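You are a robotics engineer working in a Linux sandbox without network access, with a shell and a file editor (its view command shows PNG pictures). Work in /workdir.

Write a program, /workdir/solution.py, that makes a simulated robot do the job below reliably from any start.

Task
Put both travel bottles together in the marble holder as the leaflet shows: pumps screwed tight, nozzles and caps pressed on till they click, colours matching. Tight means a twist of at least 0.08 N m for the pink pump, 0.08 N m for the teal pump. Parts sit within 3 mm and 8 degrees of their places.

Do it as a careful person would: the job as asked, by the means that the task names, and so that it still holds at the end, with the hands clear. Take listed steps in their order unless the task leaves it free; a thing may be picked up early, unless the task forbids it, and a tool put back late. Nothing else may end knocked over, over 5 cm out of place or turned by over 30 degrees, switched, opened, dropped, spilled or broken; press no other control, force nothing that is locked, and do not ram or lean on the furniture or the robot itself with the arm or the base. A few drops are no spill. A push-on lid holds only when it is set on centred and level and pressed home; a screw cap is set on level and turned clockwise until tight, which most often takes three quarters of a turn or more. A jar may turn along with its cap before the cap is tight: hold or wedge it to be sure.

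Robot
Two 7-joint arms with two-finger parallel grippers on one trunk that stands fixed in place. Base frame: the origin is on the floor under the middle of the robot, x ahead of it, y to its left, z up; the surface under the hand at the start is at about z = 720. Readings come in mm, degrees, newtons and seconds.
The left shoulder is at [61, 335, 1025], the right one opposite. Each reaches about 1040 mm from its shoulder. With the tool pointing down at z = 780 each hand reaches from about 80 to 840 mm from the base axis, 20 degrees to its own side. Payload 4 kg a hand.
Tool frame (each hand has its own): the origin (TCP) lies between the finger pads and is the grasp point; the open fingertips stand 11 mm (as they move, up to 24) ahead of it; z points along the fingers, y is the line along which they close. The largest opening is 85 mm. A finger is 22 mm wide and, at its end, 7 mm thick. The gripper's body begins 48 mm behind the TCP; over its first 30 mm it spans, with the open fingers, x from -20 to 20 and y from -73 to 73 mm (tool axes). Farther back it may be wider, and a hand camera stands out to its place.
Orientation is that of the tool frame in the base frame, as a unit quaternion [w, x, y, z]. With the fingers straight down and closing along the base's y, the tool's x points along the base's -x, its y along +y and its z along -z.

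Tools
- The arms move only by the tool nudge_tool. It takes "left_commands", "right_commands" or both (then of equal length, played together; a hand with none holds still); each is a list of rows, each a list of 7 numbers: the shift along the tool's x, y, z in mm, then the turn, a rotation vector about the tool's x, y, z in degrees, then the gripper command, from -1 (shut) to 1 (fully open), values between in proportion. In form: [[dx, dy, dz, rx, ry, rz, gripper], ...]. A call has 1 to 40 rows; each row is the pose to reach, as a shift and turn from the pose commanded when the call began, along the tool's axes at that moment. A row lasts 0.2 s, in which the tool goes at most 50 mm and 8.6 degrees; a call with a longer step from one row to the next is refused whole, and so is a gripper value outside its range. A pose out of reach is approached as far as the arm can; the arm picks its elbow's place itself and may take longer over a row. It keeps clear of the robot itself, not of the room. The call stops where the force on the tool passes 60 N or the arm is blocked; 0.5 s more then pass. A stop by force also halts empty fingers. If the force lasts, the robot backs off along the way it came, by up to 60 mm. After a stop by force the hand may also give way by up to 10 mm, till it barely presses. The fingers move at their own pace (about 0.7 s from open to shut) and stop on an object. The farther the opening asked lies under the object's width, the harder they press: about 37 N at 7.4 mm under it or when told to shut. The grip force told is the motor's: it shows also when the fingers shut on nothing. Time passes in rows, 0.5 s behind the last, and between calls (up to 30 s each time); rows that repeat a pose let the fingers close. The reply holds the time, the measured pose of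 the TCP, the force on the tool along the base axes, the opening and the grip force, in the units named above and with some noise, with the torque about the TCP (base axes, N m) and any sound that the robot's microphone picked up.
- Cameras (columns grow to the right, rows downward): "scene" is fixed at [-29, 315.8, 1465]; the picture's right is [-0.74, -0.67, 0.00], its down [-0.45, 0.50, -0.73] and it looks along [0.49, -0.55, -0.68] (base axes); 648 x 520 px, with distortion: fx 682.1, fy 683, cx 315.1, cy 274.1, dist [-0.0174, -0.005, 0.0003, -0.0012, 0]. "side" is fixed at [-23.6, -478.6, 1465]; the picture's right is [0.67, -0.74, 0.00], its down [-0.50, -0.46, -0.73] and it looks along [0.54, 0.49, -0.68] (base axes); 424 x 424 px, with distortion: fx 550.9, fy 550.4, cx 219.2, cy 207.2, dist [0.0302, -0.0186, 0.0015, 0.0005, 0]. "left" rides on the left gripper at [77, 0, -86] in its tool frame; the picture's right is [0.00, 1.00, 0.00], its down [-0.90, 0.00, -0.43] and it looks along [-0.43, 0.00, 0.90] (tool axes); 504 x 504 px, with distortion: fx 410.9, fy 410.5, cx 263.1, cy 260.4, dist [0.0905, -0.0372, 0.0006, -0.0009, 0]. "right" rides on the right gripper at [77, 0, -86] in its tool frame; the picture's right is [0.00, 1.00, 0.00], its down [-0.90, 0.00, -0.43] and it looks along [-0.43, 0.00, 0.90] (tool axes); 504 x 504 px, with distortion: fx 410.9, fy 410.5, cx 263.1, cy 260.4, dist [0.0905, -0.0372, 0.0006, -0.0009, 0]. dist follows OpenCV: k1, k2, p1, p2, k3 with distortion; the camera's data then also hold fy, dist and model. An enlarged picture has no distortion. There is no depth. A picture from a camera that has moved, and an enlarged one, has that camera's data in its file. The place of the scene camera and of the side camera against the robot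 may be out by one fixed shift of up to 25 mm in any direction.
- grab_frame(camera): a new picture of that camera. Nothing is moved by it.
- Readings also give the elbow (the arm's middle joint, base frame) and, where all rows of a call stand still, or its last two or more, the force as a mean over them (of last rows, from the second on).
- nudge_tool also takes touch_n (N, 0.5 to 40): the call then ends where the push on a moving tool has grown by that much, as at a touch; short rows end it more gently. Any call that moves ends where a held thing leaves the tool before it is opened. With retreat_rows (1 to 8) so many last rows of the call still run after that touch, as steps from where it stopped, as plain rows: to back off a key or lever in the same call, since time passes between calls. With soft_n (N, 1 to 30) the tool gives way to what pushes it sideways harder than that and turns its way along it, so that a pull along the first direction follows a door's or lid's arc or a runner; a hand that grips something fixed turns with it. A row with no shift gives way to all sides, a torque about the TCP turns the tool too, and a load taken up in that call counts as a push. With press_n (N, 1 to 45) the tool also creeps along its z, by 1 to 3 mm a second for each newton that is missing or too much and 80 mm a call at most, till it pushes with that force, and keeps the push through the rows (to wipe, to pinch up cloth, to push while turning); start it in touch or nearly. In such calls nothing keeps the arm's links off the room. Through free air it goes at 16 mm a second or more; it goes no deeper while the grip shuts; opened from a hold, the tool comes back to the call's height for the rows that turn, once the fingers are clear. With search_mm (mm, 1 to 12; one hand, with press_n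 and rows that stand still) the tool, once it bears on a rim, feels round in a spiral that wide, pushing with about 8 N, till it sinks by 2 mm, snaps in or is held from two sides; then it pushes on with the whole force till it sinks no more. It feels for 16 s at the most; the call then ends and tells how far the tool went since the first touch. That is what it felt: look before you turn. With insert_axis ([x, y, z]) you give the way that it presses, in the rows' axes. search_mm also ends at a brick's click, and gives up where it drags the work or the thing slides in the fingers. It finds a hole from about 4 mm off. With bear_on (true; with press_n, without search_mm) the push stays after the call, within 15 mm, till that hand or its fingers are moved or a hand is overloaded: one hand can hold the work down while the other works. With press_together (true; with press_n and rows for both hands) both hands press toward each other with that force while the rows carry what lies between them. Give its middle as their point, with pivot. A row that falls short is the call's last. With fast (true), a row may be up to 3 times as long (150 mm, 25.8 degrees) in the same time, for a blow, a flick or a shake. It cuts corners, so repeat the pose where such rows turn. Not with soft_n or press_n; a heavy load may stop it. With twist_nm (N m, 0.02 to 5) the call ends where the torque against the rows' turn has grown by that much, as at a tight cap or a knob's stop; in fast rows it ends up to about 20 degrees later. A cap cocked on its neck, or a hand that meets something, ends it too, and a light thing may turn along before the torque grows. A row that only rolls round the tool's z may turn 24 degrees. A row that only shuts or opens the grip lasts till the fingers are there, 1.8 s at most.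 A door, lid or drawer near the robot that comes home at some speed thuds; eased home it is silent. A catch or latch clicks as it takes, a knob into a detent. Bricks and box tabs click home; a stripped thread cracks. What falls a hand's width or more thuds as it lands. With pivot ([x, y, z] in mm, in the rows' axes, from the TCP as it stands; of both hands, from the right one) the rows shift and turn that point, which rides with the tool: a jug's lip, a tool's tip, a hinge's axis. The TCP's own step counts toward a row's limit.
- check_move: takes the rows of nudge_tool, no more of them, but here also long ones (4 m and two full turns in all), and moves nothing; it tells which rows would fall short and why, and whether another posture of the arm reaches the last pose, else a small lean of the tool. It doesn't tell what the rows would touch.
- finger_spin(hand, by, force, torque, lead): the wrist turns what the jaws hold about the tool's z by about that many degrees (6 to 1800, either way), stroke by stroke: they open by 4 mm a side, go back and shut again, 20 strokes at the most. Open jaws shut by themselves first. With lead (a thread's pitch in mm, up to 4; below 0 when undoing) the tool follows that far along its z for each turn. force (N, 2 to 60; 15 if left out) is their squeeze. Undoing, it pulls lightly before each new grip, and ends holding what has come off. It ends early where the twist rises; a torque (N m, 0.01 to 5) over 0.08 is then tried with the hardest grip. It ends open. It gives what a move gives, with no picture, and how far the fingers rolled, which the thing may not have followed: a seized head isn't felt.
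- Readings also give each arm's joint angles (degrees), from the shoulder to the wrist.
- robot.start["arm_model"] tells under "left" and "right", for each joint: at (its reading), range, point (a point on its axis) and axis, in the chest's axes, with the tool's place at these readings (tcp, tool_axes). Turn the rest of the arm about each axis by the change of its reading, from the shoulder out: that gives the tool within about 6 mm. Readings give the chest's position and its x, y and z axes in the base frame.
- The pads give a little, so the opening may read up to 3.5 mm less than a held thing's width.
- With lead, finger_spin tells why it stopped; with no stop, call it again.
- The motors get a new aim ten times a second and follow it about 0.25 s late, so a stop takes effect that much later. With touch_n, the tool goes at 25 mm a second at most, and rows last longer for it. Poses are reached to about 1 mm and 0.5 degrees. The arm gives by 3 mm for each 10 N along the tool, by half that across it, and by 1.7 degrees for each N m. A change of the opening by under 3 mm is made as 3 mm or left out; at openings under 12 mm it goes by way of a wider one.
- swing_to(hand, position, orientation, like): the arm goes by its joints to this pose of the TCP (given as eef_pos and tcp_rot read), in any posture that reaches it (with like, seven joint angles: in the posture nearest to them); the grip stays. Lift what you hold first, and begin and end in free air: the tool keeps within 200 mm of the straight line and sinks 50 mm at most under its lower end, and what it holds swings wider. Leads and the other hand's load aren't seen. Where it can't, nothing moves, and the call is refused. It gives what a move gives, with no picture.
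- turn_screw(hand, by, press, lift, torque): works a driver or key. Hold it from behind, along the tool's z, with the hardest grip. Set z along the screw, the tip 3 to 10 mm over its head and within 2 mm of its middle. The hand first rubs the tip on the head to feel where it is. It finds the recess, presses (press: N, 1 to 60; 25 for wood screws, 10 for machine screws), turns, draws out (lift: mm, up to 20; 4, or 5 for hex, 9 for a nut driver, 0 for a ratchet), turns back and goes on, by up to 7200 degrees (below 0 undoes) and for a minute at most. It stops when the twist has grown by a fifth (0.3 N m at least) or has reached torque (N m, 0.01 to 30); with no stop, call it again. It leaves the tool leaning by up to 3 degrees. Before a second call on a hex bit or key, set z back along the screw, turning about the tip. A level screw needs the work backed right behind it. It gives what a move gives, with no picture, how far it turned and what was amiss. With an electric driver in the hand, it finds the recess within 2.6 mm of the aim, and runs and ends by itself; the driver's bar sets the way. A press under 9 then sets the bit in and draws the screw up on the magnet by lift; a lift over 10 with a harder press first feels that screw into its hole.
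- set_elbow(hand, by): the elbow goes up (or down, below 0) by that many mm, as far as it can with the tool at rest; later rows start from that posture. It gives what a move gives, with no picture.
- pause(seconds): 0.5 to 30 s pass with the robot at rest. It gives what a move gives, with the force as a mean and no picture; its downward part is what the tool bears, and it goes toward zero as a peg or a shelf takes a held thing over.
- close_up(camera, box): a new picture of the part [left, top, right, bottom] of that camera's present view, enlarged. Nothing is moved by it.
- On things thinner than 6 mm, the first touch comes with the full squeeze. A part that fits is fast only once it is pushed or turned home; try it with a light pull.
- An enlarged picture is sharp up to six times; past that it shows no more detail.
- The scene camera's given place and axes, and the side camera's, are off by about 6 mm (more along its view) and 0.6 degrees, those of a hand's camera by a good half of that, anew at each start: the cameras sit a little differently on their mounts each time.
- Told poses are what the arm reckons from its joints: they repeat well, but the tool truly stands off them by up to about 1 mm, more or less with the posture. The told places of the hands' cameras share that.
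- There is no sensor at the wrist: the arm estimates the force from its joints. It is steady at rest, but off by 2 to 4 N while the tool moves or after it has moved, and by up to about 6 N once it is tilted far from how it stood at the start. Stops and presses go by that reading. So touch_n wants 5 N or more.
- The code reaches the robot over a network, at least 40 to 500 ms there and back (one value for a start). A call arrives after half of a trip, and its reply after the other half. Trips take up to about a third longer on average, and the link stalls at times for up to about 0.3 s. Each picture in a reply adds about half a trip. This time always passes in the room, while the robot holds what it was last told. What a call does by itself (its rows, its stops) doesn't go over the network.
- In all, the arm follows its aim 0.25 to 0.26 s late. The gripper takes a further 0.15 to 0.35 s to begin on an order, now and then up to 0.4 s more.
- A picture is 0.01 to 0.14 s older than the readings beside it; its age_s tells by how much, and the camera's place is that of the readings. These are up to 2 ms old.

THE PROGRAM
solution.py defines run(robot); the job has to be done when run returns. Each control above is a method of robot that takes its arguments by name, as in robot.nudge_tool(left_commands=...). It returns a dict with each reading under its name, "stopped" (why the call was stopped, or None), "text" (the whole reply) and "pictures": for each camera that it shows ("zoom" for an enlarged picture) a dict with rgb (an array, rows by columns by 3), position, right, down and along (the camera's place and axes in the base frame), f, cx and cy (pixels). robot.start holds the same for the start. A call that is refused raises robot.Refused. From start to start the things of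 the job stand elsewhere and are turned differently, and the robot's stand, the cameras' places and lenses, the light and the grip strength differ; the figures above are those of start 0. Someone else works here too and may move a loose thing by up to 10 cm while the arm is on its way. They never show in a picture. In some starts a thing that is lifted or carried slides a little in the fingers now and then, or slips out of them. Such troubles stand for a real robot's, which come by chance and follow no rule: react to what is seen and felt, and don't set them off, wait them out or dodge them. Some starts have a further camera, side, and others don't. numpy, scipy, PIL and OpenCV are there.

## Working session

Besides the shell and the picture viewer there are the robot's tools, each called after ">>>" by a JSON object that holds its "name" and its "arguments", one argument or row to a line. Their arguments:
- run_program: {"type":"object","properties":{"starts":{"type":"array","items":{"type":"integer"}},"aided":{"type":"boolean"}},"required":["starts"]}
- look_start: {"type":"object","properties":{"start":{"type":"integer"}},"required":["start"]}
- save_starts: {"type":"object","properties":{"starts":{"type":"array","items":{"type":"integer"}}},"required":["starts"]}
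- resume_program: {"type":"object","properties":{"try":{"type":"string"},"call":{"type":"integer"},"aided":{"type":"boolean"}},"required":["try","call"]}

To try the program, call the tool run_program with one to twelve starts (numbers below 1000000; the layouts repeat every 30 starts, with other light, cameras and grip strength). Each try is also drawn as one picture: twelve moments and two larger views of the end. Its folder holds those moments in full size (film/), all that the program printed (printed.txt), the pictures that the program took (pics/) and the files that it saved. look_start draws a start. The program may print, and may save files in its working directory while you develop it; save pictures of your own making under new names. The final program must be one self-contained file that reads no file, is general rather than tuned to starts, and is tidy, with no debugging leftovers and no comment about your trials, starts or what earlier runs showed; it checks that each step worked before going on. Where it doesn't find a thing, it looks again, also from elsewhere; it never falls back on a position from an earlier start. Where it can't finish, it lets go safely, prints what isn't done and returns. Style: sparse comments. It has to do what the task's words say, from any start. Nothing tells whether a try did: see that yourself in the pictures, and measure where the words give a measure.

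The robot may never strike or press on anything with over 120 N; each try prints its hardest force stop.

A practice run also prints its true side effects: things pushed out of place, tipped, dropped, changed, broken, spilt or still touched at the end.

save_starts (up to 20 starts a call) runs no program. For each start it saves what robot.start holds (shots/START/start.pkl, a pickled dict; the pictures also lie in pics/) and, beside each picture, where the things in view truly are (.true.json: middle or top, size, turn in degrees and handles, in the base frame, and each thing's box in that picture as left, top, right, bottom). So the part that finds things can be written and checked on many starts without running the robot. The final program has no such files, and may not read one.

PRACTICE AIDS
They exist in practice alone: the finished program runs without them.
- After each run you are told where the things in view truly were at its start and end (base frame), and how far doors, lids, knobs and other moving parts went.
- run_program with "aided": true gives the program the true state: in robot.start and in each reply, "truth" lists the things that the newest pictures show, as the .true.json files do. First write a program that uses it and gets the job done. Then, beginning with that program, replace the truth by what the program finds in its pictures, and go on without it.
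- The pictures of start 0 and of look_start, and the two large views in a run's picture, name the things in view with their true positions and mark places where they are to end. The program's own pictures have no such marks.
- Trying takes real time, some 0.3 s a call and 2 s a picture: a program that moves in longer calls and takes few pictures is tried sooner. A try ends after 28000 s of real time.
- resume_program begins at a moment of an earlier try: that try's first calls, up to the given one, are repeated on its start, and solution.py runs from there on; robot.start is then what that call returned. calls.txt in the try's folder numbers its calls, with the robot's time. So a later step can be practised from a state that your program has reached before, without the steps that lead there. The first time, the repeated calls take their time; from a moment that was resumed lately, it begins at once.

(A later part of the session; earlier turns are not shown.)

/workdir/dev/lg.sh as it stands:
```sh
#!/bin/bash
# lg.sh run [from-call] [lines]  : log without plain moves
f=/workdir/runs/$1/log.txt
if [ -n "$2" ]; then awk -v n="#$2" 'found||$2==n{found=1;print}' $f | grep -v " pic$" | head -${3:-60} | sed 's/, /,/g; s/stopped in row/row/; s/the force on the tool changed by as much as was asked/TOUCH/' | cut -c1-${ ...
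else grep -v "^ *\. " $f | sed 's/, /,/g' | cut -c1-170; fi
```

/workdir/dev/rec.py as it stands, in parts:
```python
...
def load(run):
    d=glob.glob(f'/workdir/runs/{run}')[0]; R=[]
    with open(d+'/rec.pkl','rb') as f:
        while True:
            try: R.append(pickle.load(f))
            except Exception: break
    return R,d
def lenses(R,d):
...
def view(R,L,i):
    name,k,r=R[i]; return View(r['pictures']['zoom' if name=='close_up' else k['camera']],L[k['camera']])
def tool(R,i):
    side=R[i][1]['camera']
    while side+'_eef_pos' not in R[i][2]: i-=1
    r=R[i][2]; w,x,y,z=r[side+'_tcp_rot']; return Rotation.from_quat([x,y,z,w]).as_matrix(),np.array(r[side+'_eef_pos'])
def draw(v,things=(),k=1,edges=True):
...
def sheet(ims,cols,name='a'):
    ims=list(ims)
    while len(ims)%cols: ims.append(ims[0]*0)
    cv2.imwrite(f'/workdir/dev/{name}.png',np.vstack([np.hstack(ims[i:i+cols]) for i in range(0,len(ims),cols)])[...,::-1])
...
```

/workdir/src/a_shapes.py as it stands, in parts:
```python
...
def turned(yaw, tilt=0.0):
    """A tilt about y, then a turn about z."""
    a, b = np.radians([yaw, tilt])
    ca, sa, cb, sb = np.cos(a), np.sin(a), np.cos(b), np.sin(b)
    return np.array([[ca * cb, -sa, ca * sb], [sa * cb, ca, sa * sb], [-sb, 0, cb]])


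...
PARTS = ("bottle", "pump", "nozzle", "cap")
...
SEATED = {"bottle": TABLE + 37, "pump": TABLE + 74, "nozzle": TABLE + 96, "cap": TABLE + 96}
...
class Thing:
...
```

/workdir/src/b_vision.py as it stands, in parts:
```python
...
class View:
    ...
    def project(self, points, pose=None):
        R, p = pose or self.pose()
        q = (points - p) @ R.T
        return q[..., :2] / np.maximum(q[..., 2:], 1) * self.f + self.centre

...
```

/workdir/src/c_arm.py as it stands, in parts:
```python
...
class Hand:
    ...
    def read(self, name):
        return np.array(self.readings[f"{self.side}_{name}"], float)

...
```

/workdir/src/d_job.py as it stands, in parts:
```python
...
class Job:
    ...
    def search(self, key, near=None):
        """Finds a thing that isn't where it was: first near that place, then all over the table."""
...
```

>>> {"name": "run_program", "arguments": {
  "starts": [0,3,7,4,15,20]
}}

```text
start 0: the program ran to its end; ended at 879 s after 416 calls; force stops 0; side effects: none; picture: runs/021_start0/film.png
truly, at the start (base frame, mm): marble bottle holder middle [591.0, 23.0, 734.0], turned 60.0 degrees; pink travel bottle middle [349.0, -102.0, 755.0], turned -146.0 degrees; teal travel bottle middle [461.0, 9.0, 755.0], turned 121.0 degrees; pink pump middle [502.0, -214.0, 734.0], turned -45.0 degrees; pink nozzle middle [315.0, -163.0, 727.0], turned -123.0 degrees; pink bottle cap middle [492.0, 148.0, 733.0], turned -13.0 degrees; teal pump middle [537.0, -157.0, 734.0], turned -19.0 degrees; teal nozzle middle [384.0, -34.0, 727.0], turned -107.0 degrees; teal bottle cap middle [383.0, -200.0, 733.0], turned -80.0 degrees; opal globe middle [433.0, -347.0, 741.0], turned 180.0 degrees; opal globe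 middle [506.0, -347.0, 741.0], turned 180.0 degrees; led module middle [348.0, -400.0, 735.0], turned 180.0 degrees; opal globe middle [579.0, -347.0, 741.0], turned 180.0 degrees; pump rest middle [473.0, -152.0, 749.0], turned -110.0 degrees; led module middle [348.0, -447.0, 735.0], turned 180.0 degrees; led module middle [348.0, -494.0, 735.0], turned 180.0 degrees
truly, at the end (base frame, mm): marble bottle holder middle [591.0, 23.0, 734.0], turned 60.0 degrees; pink travel bottle middle [572.0, -12.0, 762.0], turned -121.0 degrees; teal travel bottle middle [611.0, 57.0, 762.0], turned 150.0 degrees; pink pump middle [572.0, -12.0, 777.0], turned -56.0 degrees; pink nozzle middle [572.0, -12.0, 816.0], turned -120.0 degrees; pink bottle cap middle [572.0, -12.0, 816.0], turned -15.0 degrees; teal pump middle [611.0, 57.0, 777.0], turned -89.0 degrees; teal nozzle middle [611.0, 57.0, 817.0], turned -94.0 degrees; teal bottle cap middle [611.0, 57.0, 816.0], turned -81.0 degrees; led module middle [348.0, -494.0, 735.0], turned 180.0 degrees; led module middle [348.0, -447.0, 735.0], turned 180.0 degrees; led module middle [348.0, -541.0, 735.0], turned 180.0 degrees; led module middle [348.0, -400.0, 735.0], turned 180.0 degrees; led module middle [348.0, -588.0, 735.0], turned 180.0 degrees; opal globe middle [433.0, -347.0, 741.0], turned 180.0 degrees; vanity mirror middle [508.0, -515.0, 738.0], turned -90.0 degrees
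Retrying: the teal cap would not go into its place
Retrying: the teal cap would not go into its place
Both bottles are put together.

start 3: the program ran to its end; ended at 772 s after 335 calls; force stops 0; side effects: none; picture: runs/021_start3/film.png
truly, at the start (base frame, mm): marble bottle holder middle [493.0, 129.0, 734.0], turned 178.0 degrees; pink travel bottle middle [419.0, 25.0, 755.0], turned -21.0 degrees; teal travel bottle middle [606.0, -78.0, 755.0], turned -27.0 degrees; pink pump middle [371.0, 70.0, 734.0], turned -63.0 degrees; pink nozzle middle [527.0, -193.0, 727.0], turned -68.0 degrees; pink bottle cap middle [400.0, 222.0, 733.0], turned -135.0 degrees; teal pump middle [329.0, -115.0, 734.0], turned -119.0 degrees; teal nozzle middle [580.0, -20.0, 727.0], turned 69.0 degrees; teal bottle cap middle [342.0, 173.0, 733.0], turned 101.0 degrees; opal globe middle [506.0, -247.0, 741.0], turned -180.0 degrees; opal globe middle [579.0, -247.0, 741.0], turned -180.0 degrees; opal globe middle [433.0, -247.0, 741.0], turned -180.0 degrees; vanity mirror middle [508.0, -415.0, 738.0], turned -90.0 degrees; pump rest middle [518.0, -90.0, 749.0], turned -90.0 degrees; leaflet middle [767.0, -415.0, 853.0], turned -90.0 degrees; leaflet middle [777.0, 48.0, 853.0], turned -88.0 degrees
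truly, at the end (base frame, mm): marble bottle holder middle [493.0, 130.0, 734.0], turned 177.0 degrees; pink travel bottle middle [534.0, 129.0, 762.0], turned -3.0 degrees; teal travel bottle middle [454.0, 132.0, 762.0], turned -4.0 degrees; pink pump middle [534.0, 129.0, 777.0], turned 26.0 degrees; pink nozzle middle [534.0, 129.0, 816.0], turned -15.0 degrees; pink bottle cap middle [534.0, 129.0, 816.0], turned -139.0 degrees; teal pump middle [454.0, 132.0, 777.0], turned 90.0 degrees; teal nozzle middle [454.0, 132.0, 816.0], turned 88.0 degrees; teal bottle cap middle [454.0, 132.0, 816.0], turned 98.0 degrees; led module middle [348.0, -488.0, 735.0], turned -180.0 degrees; led module middle [348.0, -441.0, 735.0], turned -180.0 degrees; led module middle [348.0, -394.0, 735.0], turned -180.0 degrees; led module middle [348.0, -347.0, 735.0], turned -180.0 degrees; led module middle [348.0, -300.0, 735.0], turned -180.0 degrees; vanity mirror middle [508.0, -415.0, 738.0], turned -90.0 degrees; opal globe middle [433.0, -247.0, 741.0], turned -180.0 degrees
Both bottles are put together.

start 7: the program ran to its end; ended at 857 s after 370 calls; force stops 0; side effects: none; picture: runs/021_start7/film.png
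truly, at the start (base frame, mm): marble bottle holder middle [523.0, 62.0, 734.0], turned 142.0 degrees; pink travel bottle middle [387.0, 10.0, 755.0], turned 175.0 degrees; teal travel bottle middle [328.0, -101.0, 755.0], turned 162.0 degrees; pink pump middle [401.0, 106.0, 734.0], turned 65.0 degrees; pink nozzle middle [411.0, 188.0, 727.0], turned 42.0 degrees; pink bottle cap middle [398.0, 235.0, 733.0], turned -135.0 degrees; teal pump middle [481.0, 206.0, 734.0], turned -6.0 degrees; teal nozzle middle [594.0, -166.0, 727.0], turned -35.0 degrees; teal bottle cap middle [588.0, 251.0, 733.0], turned -42.0 degrees; pump rest middle [518.0, -90.0, 749.0], turned -90.0 degrees; opal globe middle [433.0, -247.0, 741.0], turned 180.0 degrees; opal globe middle [506.0, -247.0, 741.0], turned 180.0 degrees; opal globe middle [579.0, -247.0, 741.0], turned 180.0 degrees; leaflet middle [755.0, 28.0, 853.0], turned -92.0 degrees; led module middle [348.0, -300.0, 735.0], turned 180.0 degrees; led module middle [348.0, -347.0, 735.0], turned 180.0 degrees
truly, at the end (base frame, mm): marble bottle holder middle [523.0, 62.0, 734.0], turned 141.0 degrees; pink travel bottle middle [555.0, 38.0, 762.0], turned 141.0 degrees; teal travel bottle middle [492.0, 87.0, 762.0], turned 141.0 degrees; pink pump middle [555.0, 38.0, 777.0], turned 35.0 degrees; pink nozzle middle [555.0, 38.0, 816.0], turned 46.0 degrees; pink bottle cap middle [555.0, 38.0, 816.0], turned -131.0 degrees; teal pump middle [492.0, 87.0, 777.0], turned 22.0 degrees; teal nozzle middle [492.0, 87.0, 816.0], turned -22.0 degrees; teal bottle cap middle [492.0, 87.0, 816.0], turned -37.0 degrees; led module middle [348.0, -488.0, 735.0], turned 180.0 degrees; led module middle [348.0, -441.0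, 735.0], turned 180.0 degrees; led module middle [348.0, -394.0, 735.0], turned 180.0 degrees; led module middle [348.0, -347.0, 735.0], turned 180.0 degrees; led module middle [348.0, -300.0, 735.0], turned 180.0 degrees; vanity mirror middle [508.0, -415.0, 738.0], turned -90.0 degrees; opal globe middle [433.0, -247.0, 741.0], turned 180.0 degrees
Both bottles are put together.

start 4: the program ran to its end; ended at 845 s after 356 calls; force stops 0; side effects: none; picture: runs/021_start4/film.png
truly, at the start (base frame, mm): marble bottle holder middle [268.0, 12.0, 734.0], turned 87.0 degrees; pink travel bottle middle [449.0, -42.0, 755.0], turned -86.0 degrees; teal travel bottle middle [520.0, -264.0, 755.0], turned 20.0 degrees; pink pump middle [401.0, -147.0, 734.0], turned -86.0 degrees; pink nozzle middle [294.0, -152.0, 727.0], turned 134.0 degrees; pink bottle cap middle [420.0, 83.0, 733.0], turned 134.0 degrees; teal pump middle [342.0, -42.0, 734.0], turned 80.0 degrees; teal nozzle middle [461.0, -255.0, 727.0], turned 39.0 degrees; teal bottle cap middle [362.0, 98.0, 733.0], turned -46.0 degrees; opal globe middle [456.0, -347.0, 741.0], turned 180.0 degrees; opal globe middle [529.0, -347.0, 741.0], turned 180.0 degrees; opal globe middle [383.0, -347.0, 741.0], turned 180.0 degrees; leaflet middle [759.0, -67.0, 853.0], turned -94.0 degrees; pump rest middle [460.0, -121.0, 749.0], turned -65.0 degrees; led module middle [298.0, -400.0, 735.0], turned 180.0 degrees; led module middle [298.0, -447.0, 735.0], turned 180.0 degrees
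truly, at the end (base frame, mm): marble bottle holder middle [268.0, 12.0, 734.0], turned 85.0 degrees; pink travel bottle middle [264.0, -28.0, 762.0], turned -97.0 degrees; teal travel bottle middle [272.0, 52.0, 762.0], turned -96.0 degrees; pink pump middle [264.0, -28.0, 777.0], turned 129.0 degrees; pink nozzle middle [264.0, -28.0, 816.0], turned 142.0 degrees; pink bottle cap middle [264.0, -28.0, 816.0], turned 128.0 degrees; teal pump middle [272.0, 52.0, 777.0], turned 169.0 degrees; teal nozzle middle [272.0, 52.0, 816.0], turned 45.0 degrees; teal bottle cap middle [272.0, 52.0, 816.0], turned -49.0 degrees; led module middle [298.0, -494.0, 735.0], turned 180.0 degrees; led module middle [298.0, -447.0, 735.0], turned 180.0 degrees; led module middle [298.0, -541.0, 735.0], turned 180.0 degrees; led module middle [298.0, -400.0, 735.0], turned 180.0 degrees; led module middle [298.0, -588.0, 735.0], turned 180.0 degrees; opal globe middle [383.0, -347.0, 741.0], turned 180.0 degrees; vanity mirror middle [458.0, -515.0, 738.0], turned -90.0 degrees
Both bottles are put together.

start 15: the program ran to its end; ended at 875 s after 396 calls; force stops 0; side effects: none; picture: runs/021_start15/film.png
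truly, at the start (base frame, mm): marble bottle holder middle [515.0, -34.0, 734.0], turned -92.0 degrees; pink travel bottle middle [615.0, 49.0, 755.0], turned 88.0 degrees; teal travel bottle middle [292.0, 45.0, 755.0], turned 69.0 degrees; pink pump middle [441.0, -58.0, 734.0], turned 95.0 degrees; pink nozzle middle [627.0, -116.0, 727.0], turned 62.0 degrees; pink bottle cap middle [406.0, 96.0, 733.0], turned -106.0 degrees; teal pump middle [471.0, -140.0, 734.0], turned 59.0 degrees; teal nozzle middle [385.0, -29.0, 727.0], turned -106.0 degrees; teal bottle cap middle [617.0, 107.0, 733.0], turned 67.0 degrees; opal globe middle [506.0, -297.0, 741.0], turned 180.0 degrees; pump rest middle [529.0, -170.0, 749.0], turned -92.0 degrees; opal globe middle [433.0, -297.0, 741.0], turned 180.0 degrees; opal globe middle [579.0, -297.0, 741.0], turned 180.0 degrees; led module middle [348.0, -350.0, 735.0], turned 180.0 degrees; led module middle [348.0, -397.0, 735.0], turned 180.0 degrees; leaflet middle [812.0, 1.0, 853.0], turned -89.0 degrees
truly, at the end (base frame, mm): marble bottle holder middle [520.0, -34.0, 734.0], turned -97.0 degrees; pink travel bottle middle [525.0, 6.0, 762.0], turned 83.0 degrees; teal travel bottle middle [514.0, -74.0, 762.0], turned 83.0 degrees; pink pump middle [525.0, 6.0, 777.0], turned -127.0 degrees; pink nozzle middle [525.0, 6.0, 816.0], turned 64.0 degrees; pink bottle cap middle [525.0, 6.0, 816.0], turned -114.0 degrees; teal pump middle [514.0, -74.0, 777.0], turned -127.0 degrees; teal nozzle middle [514.0, -74.0, 816.0], turned -113.0 degrees; teal bottle cap middle [514.0, -74.0, 816.0], turned 65.0 degrees; led module middle [348.0, -491.0, 735.0], turned 180.0 degrees; led module middle [348.0, -444.0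, 735.0], turned 180.0 degrees; led module middle [348.0, -538.0, 735.0], turned 180.0 degrees; led module middle [348.0, -397.0, 735.0], turned 180.0 degrees; led module middle [348.0, -350.0, 735.0], turned 180.0 degrees; vanity mirror middle [508.0, -465.0, 738.0], turned -90.0 degrees; opal globe middle [433.0, -297.0, 741.0], turned 180.0 degrees
Both bottles are put together.

start 20: the program ran to its end; ended at 899 s after 357 calls; force stops 0; side effects: none; picture: runs/021_start20/film.png
truly, at the start (base frame, mm): marble bottle holder middle [601.0, -91.0, 734.0], turned 174.0 degrees; pink travel bottle middle [416.0, 76.0, 755.0], turned -113.0 degrees; teal travel bottle middle [385.0, -173.0, 755.0], turned 31.0 degrees; pink pump middle [592.0, 90.0, 734.0], turned 92.0 degrees; pink nozzle middle [540.0, -13.0, 727.0], turned 74.0 degrees; pink bottle cap middle [447.0, -33.0, 733.0], turned 83.0 degrees; teal pump middle [622.0, -281.0, 734.0], turned 24.0 degrees; teal nozzle middle [587.0, 10.0, 727.0], turned 160.0 degrees; teal bottle cap middle [356.0, -15.0, 733.0], turned 18.0 degrees; opal globe middle [483.0, -347.0, 741.0], turned -180.0 degrees; opal globe middle [556.0, -347.0, 741.0], turned -180.0 degrees; led module middle [398.0, -400.0, 735.0], turned -180.0 degrees; opal globe middle [629.0, -347.0, 741.0], turned -180.0 degrees; led module middle [398.0, -447.0, 735.0], turned -180.0 degrees; vanity mirror middle [558.0, -515.0, 738.0], turned -90.0 degrees; led module middle [398.0, -494.0, 735.0], turned -180.0 degrees
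truly, at the end (base frame, mm): marble bottle holder middle [601.0, -87.0, 734.0], turned 171.0 degrees; pink travel bottle middle [641.0, -93.0, 763.0], turned 171.0 degrees; teal travel bottle middle [562.0, -81.0, 762.0], turned -10.0 degrees; pink pump middle [641.0, -93.0, 777.0], turned -69.0 degrees; pink nozzle middle [641.0, -93.0, 816.0], turned 76.0 degrees; pink bottle cap middle [641.0, -93.0, 816.0], turned 91.0 degrees; teal pump middle [562.0, -81.0, 777.0], turned -55.0 degrees; teal nozzle middle [562.0, -81.0, 817.0], turned 167.0 degrees; teal bottle cap middle [562.0, -81.0, 816.0], turned 11.0 degrees; led module middle [398.0, -494.0, 735.0], turned -180.0 degrees; led module middle [398.0, -447.0, 735.0], turned -180.0 degrees; led module middle [398.0, -541.0, 735.0], turned -180.0 degrees; led module middle [398.0, -400.0, 735.0], turned -180.0 degrees; led module middle [398.0, -588.0, 735.0], turned -180.0 degrees; opal globe middle [483.0, -347.0, 741.0], turned -180.0 degrees; vanity mirror middle [558.0, -515.0, 738.0], turned -90.0 degrees
Both bottles are put together.
```

```bash
cd /workdir && cat > dev/sum.py <<'E'
import sys,re,glob
for pat in sys.argv[1:]:
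  for d in sorted(glob.glob(f'/workdir/runs/{pat}')):
    out=[]; lines=open(d+'/log.txt').read().split('\n'); cur=''
    for j,l in enumerate(lines):
        s=l.strip()
        if s.startswith('mount'): m=re.search(r'\[(\w)\w+, ?(\w{3})',s); out.append(f' | {m[1]}{m[2]}:')
        elif s.startswith('pick'): out.append('P')
        elif s.startswith('put_down'): out.append('d')
        elif s.startswith('make_room'): out.append('R')
        elif s.startswith('search'): out.append('?')
        elif s.startswith('survey') and out: out.append('SURVEY')
        elif s.startswith('find_holder'): out.append('h')
        elif s.startswith('check_grip'):
            a=re.findall(r':(\d?\.\d+)',lines[j+1]); out.append('g'+''.join(a))
        elif s.startswith('inspect'): out.append('i')
        elif s.startswith('take_off'): out.append('OFF')
        elif s.startswith('press_from_above'): out.append('A')
        elif s.startswith('!!'): out.append(f'[{s[3:60]}]')
        elif 'finger_spin' in s: out.append('s'+re.search(r"rolled': '(\d+)",s)[1]+('!' if "'stopped'" in s else '')+' ')
        elif 'twist_nm' in s:
            a=float(re.search(r'Mz (\S+)',s)[1]); b=float(re.search(r'Mz (\S+)',lines[j+1])[1]); out.append(f't{abs(a-b):.2f}'+('!' if "'stopped'" in s else ''))
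        elif 'press_n' in s and 'heard' in s: out.append(' '+re.search(r"heard': '(\w+)",s)[1]+re.search(r"press_n': (\d+)",s)[1])
        elif 'heard' in s: out.append('<'+re.search(r"heard': '(\w+)",s)[1]+'>')
    print(d.split('/')[-1],''.join(out),lines[-2][:20])
E
python dev/sum.py '021*'; dev/lg.sh 021_start0 | awk '/^mount \[teal,cap\]/{c=1} c' | head -50 | cut -c1-140 | grep -v "check_holder\|check_grip\|recheck"
```

```text
021_start0  | pbot:Pg.82i | tbot:Pg.73i | ppum:Pg.73is720 s160! t0.38i | tpum:Pg.72is720 s154! t0.28i | pnoz:Pg.81 snap33i | tnoz:Pg.94 snap22i | pcap:Pg.81 snap22i | tcap:Pg.52g.50g.50g.50[the teal cap would not go into its place]d | tcap:Pg.64g.58g.55g.60[the teal cap would not go into its place]d | tcap:Pg.49g.50g.49g.49 snap22i end 1400s
021_start15  | pbot:Pg.61i | tbot:Pg.49i | ppum:PdPg.65is720 s166! t0.44i | tpum:RPPdPg.67is360 s360 s148! t0.47i | pnoz:Pg.84iAiA snap33i | tnoz:Pg.90 snap33i | pcap:Pg.71 snap22i | tcap:Pg.53g.50 snap33i end 1388s
021_start20  | pbot:Pg.65i | tbot:Pg.48i | ppum:PdPg.63is720 s165! t0.31i | tpum:PdPg.60ihis720 s151! t0.24i | pnoz:Pg.84iA snap45i | tnoz:Pg.90 snap22i | pcap:Pg.62 snap22i | tcap:Pg.81 snap22i end 1383s
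021_start3  | pbot:Pg.64i | tbot:Pg.68i | ppum:P?Pg.73is720 s157! t0.44i | tpum:PdPg.57is720 s151! t0.26i | pnoz:Pg.73 snap33i | tnoz:Pg.84 snap22i | pcap:Pg.66 snap22i | tcap:Pg.73 snap22i end 1205s
021_start4  | pbot:Pg.74i | tbot:Pg.77i | ppum:RPPg.73g.71is720 s154! t0.44i | tpum:P?Pg.46.46.54is720 s143! t0.30i | pnoz:Pg.63 snap22i | tnoz:Pg.56 snap33i | pcap:Pg.61 snap33i | tcap:Pg.66 snap22i end 1307s
021_start7  | pbot:Pg.74i | tbot:Pg.73i | ppum:Pg.65is720 s155! t0.47i | tpum:PdPg.72is720 s165! t0.28i | pnoz:Pg.78 snap33i | tnoz:PdP?Pg.61 snap33i | pcap:Pg.65 snap22i | tcap:Pg.54 snap22i end 1300s
mount [teal,cap]
 pick <teal cap [383.0,-200.3,733.2] y4 l0.0> G(120,left,P([383.0,-200.3,752.1],214,0),41) 
   -> True <teal cap [383.0,-200.6,733.2] y4 l0.0> | agree tcap:.98
   -> True <teal cap [383.2,-200.5,733.2] y5 l0.0> | agree tcap:1.00
  -> True Grip([0.3,0.0,19.3],0.0)
 set_on left
   ->  Grip([0.3,0.2,18.2],-0.0) | agree tcap:.52
   -> True <marble holder [590.8,21.2,747.2] y60 l0.0>[<teal bottle [609.9,54.4,757.0] y58 l0.0>] | agree mhol:.80 pbot:.60 tbot:.70 mhol:.9
   ->  Grip([0.3,0.2,18.6],-0.0) | agree tcap:.50
   -> True <marble holder [591.0,21.5,747.2] y60 l0.0>[<teal bottle [610.1,54.5,757.0] y59 l0.0>] | agree mhol:1.00 pbot:.67 tbot:.79 mhol:1
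   ->  Grip([0.3,0.3,18.9],-0.0) | agree tcap:.50
   -> True <marble holder [590.8,21.7,747.2] y60 l0.0>[<teal bottle [609.9,54.6,757.0] y59 l0.0>] | agree mhol:1.00 pbot:.72 tbot:.77 mhol:1
   ->  Grip([0.3,0.0,18.7],-0.0) | agree tcap:.50
   -> True <marble holder [590.9,21.6,747.2] y60 l0.0>[<teal bottle [610.0,54.4,757.0] y59 l0.0>] | agree mhol:1.00 pbot:.71 tbot:.78 mhol:1
  !! the teal cap would not go into its place
recover
 put_down left False
mount [teal,cap]
 pick <teal cap [500.6,64.8,733.2] y-150 l0.0> G(122,left,P([500.6,64.8,752.1],-150,0),41) 
   -> True <teal cap [500.3,64.2,733.2] y-153 l0.0> | agree tcap:.99
   -> True <teal cap [500.3,64.2,733.2] y-154 l0.0> | agree tcap:1.00
  -> True Grip([-0.3,-0.0,19.1],0.0)
 set_on left
   ->  Grip([-0.3,-0.5,18.5],0.0) | agree tcap:.64
   -> True <marble holder [590.9,21.7,747.2] y60 l0.0>[<teal bottle [609.9,54.5,757.0] y59 l0.0>] | agree mhol:1.00 pbot:.71 tbot:.79 mhol:1
   ->  Grip([-0.3,-0.8,18.6],0.0) | agree tcap:.58
   -> True <marble holder [590.9,21.7,747.2] y60 l0.0>[<teal bottle [610.0,54.4,757.0] y59 l0.0>] | agree mhol:1.00 pbot:.69 tbot:.77 mhol:1
   ->  Grip([-0.3,-0.6,19.0],0.0) | agree tcap:.55
   -> True <marble holder [591.0,21.5,747.2] y60 l0.0>[<teal bottle [610.0,54.2,757.0] y59 l0.0>] | agree mhol:1.00 pbot:.67 tbot:.77 mhol:1
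   ->  Grip([-0.3,-1.1,18.9],0.0) | agree tcap:.60
```

```bash
cd /workdir && awk '/^mount \[teal, ?cap\]/{c=1} c' runs/021_start0/log.txt | grep "touch_n': 7\|pic$\|-> .*<teal bottle" | sed 's/, /,/g; s/the force on the tool changed.*/TOUCH/; s/<marble[^>]*>//' | cut -c1-150 | awk '{printf "%s%s", $0, (/pic$/?"":"\n")}' | head -40; grep -B3 -A3 "teal bottle \[61" runs/021_start0/log.txt | grep "inspect\|<teal \(pump\|nozzle\)" | cut -c1-120 | tail -8
```

```text
   . #293 pic   . #297 pic  . #303 pic   -> True [<teal bottle [609.9,54.4,757.0] y58 l0.0>] | agree mhol:.80 pbot:.60 tbot:.70 mhol:.98 pbot:.66 tbot:.76 mhol:.35 pbot:.02 tbot:.70
  . #306  l {'touch_n': 7} 704.9 [610.3,54.9,841.3] F [-0.4,0.7,2.7] Mz 0.08 w 26.7 J [15,54,-26,63,22,67,-70] {'stopped': 'stopped in row 10 (left ha
  . #309 pic   -> True [<teal bottle [610.1,54.5,757.0] y59 l0.0>] | agree mhol:1.00 pbot:.67 tbot:.79 mhol:1.00 pbot:.66 tbot:.79 mhol:.33 pbot:.06 tbot:.79
  . #312  l {'touch_n': 7} 713.8 [609.9,54.4,841.1] F [0.1,-0.8,1.6] Mz 0.18 w 26.7 J [15,54,-25,63,22,67,-70] {'stopped': 'stopped in row 10 (left ha
  . #315 pic   -> True [<teal bottle [609.9,54.6,757.0] y59 l0.0>] | agree mhol:1.00 pbot:.72 tbot:.77 mhol:1.00 pbot:.72 tbot:.77 mhol:.29 pbot:.04 tbot:.77
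  . #318  l {'touch_n': 7} 722.9 [609.0,54.7,841.3] F [-0.4,0.7,1.4] Mz 0.15 w 26.7 J [16,54,-24,63,21,66,-69] {'stopped': 'stopped in row 10 (left ha
  . #321 pic   -> True [<teal bottle [610.0,54.4,757.0] y59 l0.0>] | agree mhol:1.00 pbot:.71 tbot:.78 mhol:1.00 pbot:.71 tbot:.78 mhol:.32 pbot:.04 tbot:.72
  . #324  l {'touch_n': 7} 731.5 [611.2,54.4,841.3] F [-1.2,1.2,4.0] Mz 0.18 w 26.7 J [17,54,-22,63,20,66,-68] {'stopped': 'stopped in row 10 (left ha
   . #333 pic   . #337 pic  . #343 pic   -> True [<teal bottle [609.9,54.5,757.0] y59 l0.0>] | agree mhol:1.00 pbot:.71 tbot:.79 mhol:1.00 pbot:.71 tbot:.79 mhol:.31 pbot:.04 tbot:.79
  . #346  l {'touch_n': 7} 770.8 [610.8,53.8,841.3] F [0.0,1.0,2.9] Mz 0.18 w 26.7 J [17,54,-21,62,19,67,-68] {'stopped': 'stopped in row 10 (left han
  . #349 pic   -> True [<teal bottle [610.0,54.4,757.0] y59 l0.0>] | agree mhol:1.00 pbot:.69 tbot:.77 mhol:1.00 pbot:.69 tbot:.77 mhol:.34 pbot:.03 tbot:.77
  . #352  l {'touch_n': 7} 778.8 [611.3,53.9,855.6] F [-0.1,-0.3,2.8] Mz 0.01 w 26.7 J [18,53,-20,62,17,68,-67] {'stopped': 'stopped in row 6 (left ha
  . #355 pic   -> True [<teal bottle [610.0,54.2,757.0] y59 l0.0>] | agree mhol:1.00 pbot:.67 tbot:.77 mhol:1.00 pbot:.68 tbot:.77 mhol:.32 pbot:.02 tbot:.77
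  . #358  l {'touch_n': 7} 786.4 [610.2,53.0,856.4] F [-1.2,1.6,2.5] Mz -0.05 w 26.7 J [18,53,-19,62,16,68,-66] {'stopped': 'stopped in row 6 (left ha
  . #361 pic   -> True [<teal bottle [610.2,54.6,757.0] y59 l0.0>] | agree mhol:1.00 pbot:.72 tbot:.76 mhol:1.00 pbot:.72 tbot:.76 mhol:.31 pbot:.02 tbot:.76
  . #364  l {'touch_n': 7} 794.2 [612.5,54.2,855.8] F [-1.2,0.4,3.5] Mz 0.05 w 26.7 J [19,53,-18,61,16,68,-66] {'stopped': 'stopped in row 6 (left han
   . #373 pic   . #377 pic  . #383 pic   -> True [<teal bottle [610.3,54.5,757.0] y59 l0.0>] | agree mhol:1.00 pbot:.67 tbot:.77 mhol:1.00 pbot:.67 tbot:.77 mhol:.31 pbot:.03 tbot:.76
  . #386  l {'touch_n': 7} 832.9 [611.1,55.0,840.0] F [-0.9,0.3,0.6] Mz 0.12 w 26.5 J [19,53,-16,63,14,66,-65] {'stopped': 'stopped in row 10 (left ha
  . #389 pic   -> True [<teal bottle [610.0,54.2,757.0] y60 l0.0>] | agree mhol:1.00 pbot:.67 tbot:.79 mhol:1.00 pbot:.67 tbot:.79 mhol:.32 pbot:.03 tbot:.79
  . #392  l {'touch_n': 7} 841.9 [611.2,55.0,840.1] F [-0.6,0.4,2.7] Mz 0.05 w 26.5 J [20,53,-15,63,13,65,-64] {'stopped': 'stopped in row 10 (left ha
  . #395 pic   -> True [<teal bottle [610.4,54.3,757.0] y60 l0.0>] | agree mhol:1.00 pbot:.68 tbot:.78 mhol:1.00 pbot:.68 tbot:.78 mhol:.33 pbot:.05 tbot:.78
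  . #398  l {'touch_n': 7} 849.8 [610.2,53.7,855.4] F [0.4,0.7,3.4] Mz 0.07 w 26.5 J [20,52,-14,62,12,67,-64] {'stopped': 'stopped in row 5 (left hand
  . #401 pic   -> True [<teal bottle [610.3,54.3,757.0] y60 l0.0>] | agree mhol:1.00 pbot:.69 tbot:.79 mhol:1.00 pbot:.69 tbot:.79 mhol:.32 pbot:.02 tbot:.80
  . #404  l {'touch_n': 7} 858.3 [612.4,55.9,836.0] F [-1.3,0.9,3.7] Mz 0.1 w 26.5 J [20,53,-13,63,12,65,-63] 
   . #413 pic   . #415 pic    -> True [<teal bottle [611.6,55.4,757.0] y58 l0.0>] | agree mhol:.75 pbot:.50 tbot:.65 mhol:.75 pbot:.50 tbot:.65 mhol:.60 pbot:.09 tbot:.64
  inspect left <teal bottle [610.7, 57.1, 756.0] y60 l0.1>
   -> 0.32 <teal pump [611.7, 56.3, 801.4] y-90 l1.7> | agree tpum:.93 tpum:.89
 screw left <teal pump [611.7, 56.3, 801.4] y-90 l1.7>
   -> 0.08 <teal pump [610.6, 56.7, 793.9] y-92 l1.9> | agree tpum:.88 tpum:.86
   -> 0.10 <teal nozzle [611.2, 56.8, 817.1] y29 l0.7> | agree tnoz:1.00 tnoz:.69
```

```bash
cd /workdir && dev/lg.sh 021_start0 | grep -A4 "calibrate" | cut -c1-170; dev/lg.sh 021_start0 | grep "True <marble\|set_on\|inspect" | sed 's/,747.2//; s/,757.0//; s/ l0.0//g; s/marble holder//' | cut -c1-110; cat > dev/t6.py <<'E'
exec(open('/workdir/dev/rec.py').read().split("if __name__")[0])
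R,d=load('021_start0'); L=lenses(R,d); ims=[]
H=Thing('marble','holder',turned(60),[591,23,747.2])
T=[H]+[Thing('teal',k,turned(60),[611,57,SEATED[k]]) for k in PARTS[:3]]+[Thing('pink',k,turned(59),[572,-12,SEATED[k]]) for k in PARTS]
for i in (303,413):
    v=view(R,L,i); im=draw(v,T,2); q=(v.project(T[1].p)*2).astype(int); ims.append(im if i>400 else cv2.resize(im[max(q[1]-200,0):max(q[1]-200,0)+504,q[0]-252:q[0]+252],None,fx=2,fy=2))
sheet([cv2.resize(i,(800,800),interpolation=cv2.INTER_AREA) for i in ims],2)
E
python dev/t6.py
```

```text
 calibrate left
  update [V,V,V,V,V,V] 9
   -> [[pink,nozzle],[teal,cap],[teal,nozzle],[wood,rest],[pink,bottle],[teal,bottle]] 
  ->  [-1.8,-1.1,-5.4][ 0.57 -0.23  0.38] | agree pbot:.78 pbot:.86 pbot:.83 pbot:.86 pbot:1.00 pbot:.84 pnoz:.93 pnoz:.87 pnoz:1.00 pnoz:.91 pnoz:.15 pnoz:.85 tnoz:.00 t
 pick <pink bottle [348.3,-102.5,749.0] y34 l0.0> G(124,left,P([348.3,-102.5,782.3],34,0),48) 
--
 calibrate right
  update [V,V,V,V,V,V] 9
   -> [[teal,nozzle],[marble,holder],[teal,pump],[pink,cap]] 
  ->  [-3.2,2.1,4.3][ 0.08 -0.15  0.13] | agree mhol:1.00 mhol:.99 mhol:1.00 mhol:.57 mhol:.62 mhol:.25 tpum:.00 tpum:.83 tpum:.72 tpum:.81 tpum:.87 tpum:.69 tnoz:.00 tno
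 pick <pink pump [515.7,-229.0,733.4] y-40 l90.0> G(113,right,P([524.2,-236.1,746.8],-40,45),41) 
 set_on left
   -> True < [591.1,22.2] y60>[] | agree mhol:.94 mhol:.94 mhol:.46
  inspect left <pink bottle [571.0,-12.4,756.3] y60 l0.1>
    -> True < [590.9,22.0] y60>[<pink bottle [570.5,-13.0] y60>] | agree mhol:1.00 pbot:.89 mhol:1.00 pbot:.89
 set_on left
   -> True < [591.2,22.1] y60>[] | agree mhol:.76 pbot:.78 mhol:.76 pbot:.78 mhol:.76 pbot:.78
  inspect left <teal bottle [610.7,57.1,756.0] y60 l0.1>
    -> True < [591.4,22.1] y60>[<teal bottle [610.1,56.6] y60>] | agree mhol:1.00 pbot:.34 tbot:.89 mhol:1.00 
 set_on right
  inspect right <pink pump [573.2,-13.5,805.7] y-45 l0.1>
    -> True < [592.1,24.4] y58>[<pink bottle [571.5,-11.8] y60>] | agree mhol:.81 pbot:.73 tbot:.14 mhol:.81 p
  inspect right <pink pump [571.7,-11.9,794.0] y-45 l0.5>
    -> True < [591.7,23.7] y60>[<pink bottle [571.4,-12.4] y58>] | agree mhol:.29 pbot:.78 tbot:.31 mhol:.68 p
 set_on left
  inspect left <teal pump [610.6,55.4,802.1] y-90 l0.4>
    -> True < [592.4,23.5] y59>[<teal bottle [611.6,56.6] y60>] | agree mhol:.81 pbot:.43 tbot:.62 mhol:.60 pb
  inspect left <teal pump [611.7,56.3,794.0] y-90 l1.7>
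    -> True < [591.5,23.4] y60>[<teal bottle [610.7,56.8] y57>] | agree mhol:.75 pbot:.32 tbot:.72 mhol:.75 pb
 set_on left
   -> True < [591.8,23.3] y60>[<pink bottle [570.7,-12.5] y58>] | agree mhol:.87 pbot:.71 tbot:.83 mhol:.87 pb
  inspect left <pink nozzle [571.6,-13.1,816.5] y15 l0.3>
    -> True < [591.9,23.3] y60>[<pink bottle [570.7,-12.5] y59>] | agree mhol:.89 pbot:.85 tbot:.58 mhol:.89 p
 set_on left
   -> True < [591.9,23.1] y60>[<teal bottle [611.0,56.5] y59>] | agree mhol:.63 pbot:.04 tbot:.60 mhol:.63 pbo
  inspect left <teal nozzle [611.4,56.7,816.6] y30>
    -> True < [592.0,23.3] y60>[<teal bottle [611.1,56.8] y58>] | agree mhol:.53 pbot:.32 tbot:.75 mhol:.53 pb
 set_on right
   -> True < [592.7,23.9] y60>[<pink bottle [571.8,-12.1] y60>] | agree mhol:.81 pbot:.82 tbot:.71 mhol:.81 pb
  inspect right <pink cap [572.1,-11.5,815.6] y150>
    -> True < [592.2,24.1] y60>[<pink bottle [571.5,-11.9] y59>] | agree mhol:.59 pbot:.86 tbot:.47 mhol:.59 p
 set_on left
   -> True < [590.8,21.2] y60>[<teal bottle [609.9,54.4] y58>] | agree mhol:.80 pbot:.60 tbot:.70 mhol:.98 pbo
   -> True < [591.0,21.5] y60>[<teal bottle [610.1,54.5] y59>] | agree mhol:1.00 pbot:.67 tbot:.79 mhol:1.00 p
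   -> True < [590.8,21.7] y60>[<teal bottle [609.9,54.6] y59>] | agree mhol:1.00 pbot:.72 tbot:.77 mhol:1.00 p
   -> True < [590.9,21.6] y60>[<teal bottle [610.0,54.4] y59>] | agree mhol:1.00 pbot:.71 tbot:.78 mhol:1.00 p
 set_on left
   -> True < [590.9,21.7] y60>[<teal bottle [609.9,54.5] y59>] | agree mhol:1.00 pbot:.71 tbot:.79 mhol:1.00 p
   -> True < [590.9,21.7] y60>[<teal bottle [610.0,54.4] y59>] | agree mhol:1.00 pbot:.69 tbot:.77 mhol:1.00 p
   -> True < [591.0,21.5] y60>[<teal bottle [610.0,54.2] y59>] | agree mhol:1.00 pbot:.67 tbot:.77 mhol:1.00 p
   -> True < [591.2,21.9] y60>[<teal bottle [610.2,54.6] y59>] | agree mhol:1.00 pbot:.72 tbot:.76 mhol:1.00 p
 set_on left
   -> True < [591.1,21.9] y60>[<teal bottle [610.3,54.5] y59>] | agree mhol:1.00 pbot:.67 tbot:.77 mhol:1.00 p
   -> True < [590.9,21.7] y60>[<teal bottle [610.0,54.2] y60>] | agree mhol:1.00 pbot:.67 tbot:.79 mhol:1.00 p
   -> True < [591.3,21.9] y60>[<teal bottle [610.4,54.3] y60>] | agree mhol:1.00 pbot:.68 tbot:.78 mhol:1.00 p
   -> True < [591.2,21.9] y60>[<teal bottle [610.3,54.3] y60>] | agree mhol:1.00 pbot:.69 tbot:.79 mhol:1.00 p
  inspect left <teal cap [611.7,55.2,815.8] y-150 l0.2>
    -> True < [592.6,22.9] y60>[<teal bottle [611.6,55.4] y58>] | agree mhol:.75 pbot:.50 tbot:.65 mhol:.75 pb
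```

View /workdir/dev/a.png

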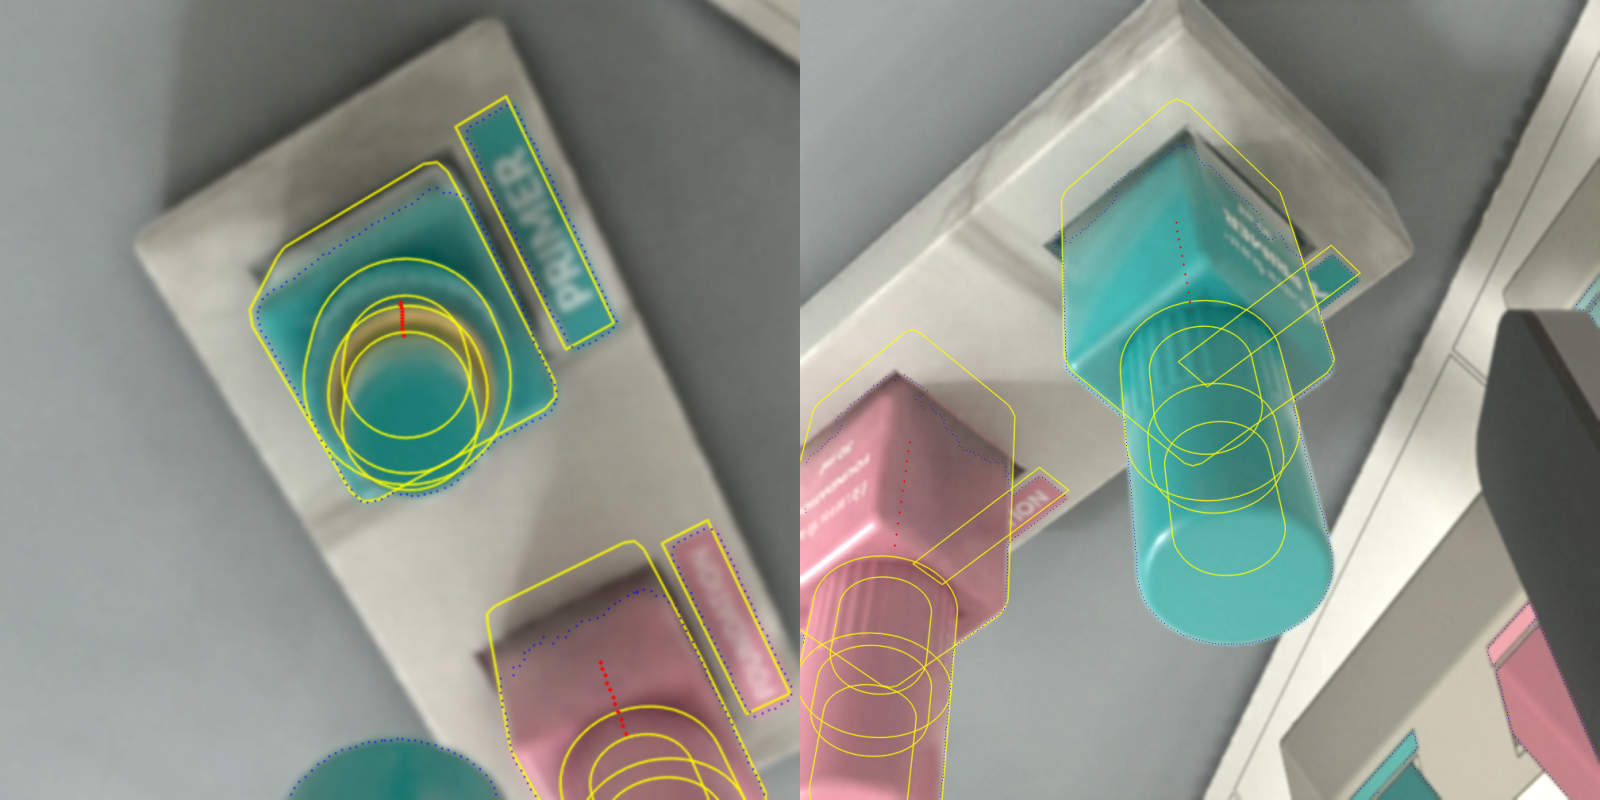

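```bash
cd /workdir && cat > dev/t7.py <<'E'
exec(open('/workdir/dev/rec.py').read().split("if __name__")[0])
rows=[]
for d in sorted(glob.glob('/workdir/runs/021*')+glob.glob('/workdir/runs/018*')):
    R,_=load(d.split('/')[-1]); lines=open(d+'/log.txt').read().split('\n'); last={}; mode=None; seen=set()
    for j,l in enumerate(lines):
        s=l.strip()
        if s.startswith('mount'): key=re.findall(r'\w+',s)[1:]
        if s.startswith(('set_on','inspect','find_holder')): mode,side=s.split()[:2]
        m=re.match(r'\. #(\d+) pic',s)
        if m: n=int(m[1])
        m=re.search(r'True <marble holder \[(.*?)\].*\[<(\w+) bottle \[(.*?)\]',s)
        if m:
            p=np.array(eval(m[3])); h=np.array(eval(m[1]))
            if mode=='inspect': last[m[2]]=(p,side,h)
            elif mode=='set_on' and key[1] in('nozzle','cap') and tuple(key) not in seen:
                seen.add(tuple(key)); Rt,_=tool(R,n); e=(p-last[m[2]][0])@Rt; eh=(h-last[m[2]][2])@Rt
                rows.append(e[:2]); print(d[-10:],*key,side[0],last[m[2]][1][0],e[:2].round(1),eh[:2].round(1),end=' | ' if len(rows)%2 else '\n')
print(np.mean(rows,0),np.std(rows,0))
E
python dev/t7.py
```

```text
18_start10 pink nozzle r l [1.3 0.6] [0.2 0.9] | 18_start10 teal nozzle r l [-0.3  0.9] [-0.4  1. ]
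18_start10 pink cap r r [ 0.1 -0.6] [ 0.8 -0.6] | 18_start10 teal cap r r [ 0.1 -0.3] [ 0.2 -0.2]
18_start11 pink nozzle l r [0.3 0.1] [ 0.1 -0.3] | 18_start11 teal nozzle l l [-0.8 -0.2] [ 0.1 -0.3]
18_start11 pink cap r l [-1.   0.3] [-0.7  0.2] | 18_start11 teal cap r l [-0.7 -0.1] [-0.6 -0.4]
018_start3 pink nozzle r r [-0.  -0.4] [0.1 0. ] | 018_start6 pink nozzle l r [9.  0.2] [ 5.1 -0.9]
018_start6 teal nozzle r r [0.3 0.3] [0.4 0.2] | 018_start6 pink cap l l [ 0.5 -0.4] [ 0.5 -0.4]
018_start6 teal cap l r [ 0.2 -0.3] [-0.7 -0.2] | 021_start0 pink nozzle l r [0.7 0.1] [ 0.  -0.4]
021_start0 teal nozzle l l [-0.1 -0.4] [-0.2 -0.5] | 021_start0 pink cap r l [ 0.8 -0.9] [ 0.4 -0.9]
021_start0 teal cap l l [-2.2  1.5] [-2.1  1.2] | 21_start15 pink nozzle r l [-6.8  4.1] [-4.4  2.5]
21_start15 teal nozzle r l [-0.7  0.5] [-0.4 -0.9] | 21_start15 pink cap r r [-0.1 -0.3] [-0.  -0.3]
21_start15 teal cap l r [-1.9 -0.2] [-0.4  0.7] | 21_start20 pink nozzle r r [ 0.1 -0.1] [-0.7  0. ]
21_start20 teal nozzle r r [ 0.2 -0.5] [ 0. -1.] | 21_start20 pink cap r r [-0.2 -0.4] [-0.4 -0.4]
21_start20 teal cap r r [ 0.1 -0.3] [ 0.1 -0.3] | 021_start3 pink nozzle r r [-0.3 -0.8] [-0.1 -0.4]
021_start3 teal nozzle r r [-0.4  0.2] [-0.2  0.3] | 021_start3 pink cap r r [-0.3 -0.8] [-0.2 -0.6]
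021_start3 teal cap r r [0.2 0. ] [0. 0.] | 021_start4 pink nozzle l r [-0.2 -0.7] [ 0.3 -0.2]
021_start4 teal nozzle r r [0.2 0. ] [0.2 0. ] | 021_start4 pink cap r l [-0.8 -0.4] [-0.6 -0.4]
021_start4 teal cap r r [0.6 0. ] [0.6 0.1] | 021_start7 pink nozzle r l [ 0.2 -1. ] [ 0.2 -0.9]
021_start7 teal nozzle r l [0.4 0.2] [0.2 0.1] | 021_start7 pink cap r r [0.4 0.5] [-0.5  0.3]
021_start7 teal cap l r [0.4 0.4] [0.1 0.5] | [-0.01723927  0.02642762] [1.97344108 0.8447815 ]
```

```bash
cd /workdir; ls; ls src dev; wc -l src/*; cat build.sh
```

```text
build.sh
dev
pics
runs
shots
solution.py
src
start0
dev:
a.png
b.png
base.py
col.py
debug.py
e1.py
ed.py
geo.pkl
geo.py
k.py
lay.py
lg.sh
m0.png
m1.png
mont.py
rec.py
replay.py
scen1.py
st.py
sum.py
summ.py
t1.py
t2.py
t3.py
t4.py
t5.py
t6.py
t7.py
t_find.py
v0.py

src:
a_shapes.py
b_vision.py
c_arm.py
d_job.py
  153 src/a_shapes.py
  405 src/b_vision.py
  266 src/c_arm.py
  737 src/d_job.py
 1561 total
#!/bin/bash
cd /workdir; cat src/a_shapes.py src/b_vision.py src/c_arm.py src/d_job.py > solution.py
[ "$1" = final ] || cat dev/debug.py >> solution.py
python -c "import ast;ast.parse(open('/workdir/solution.py').read())" && wc -l solution.py
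```

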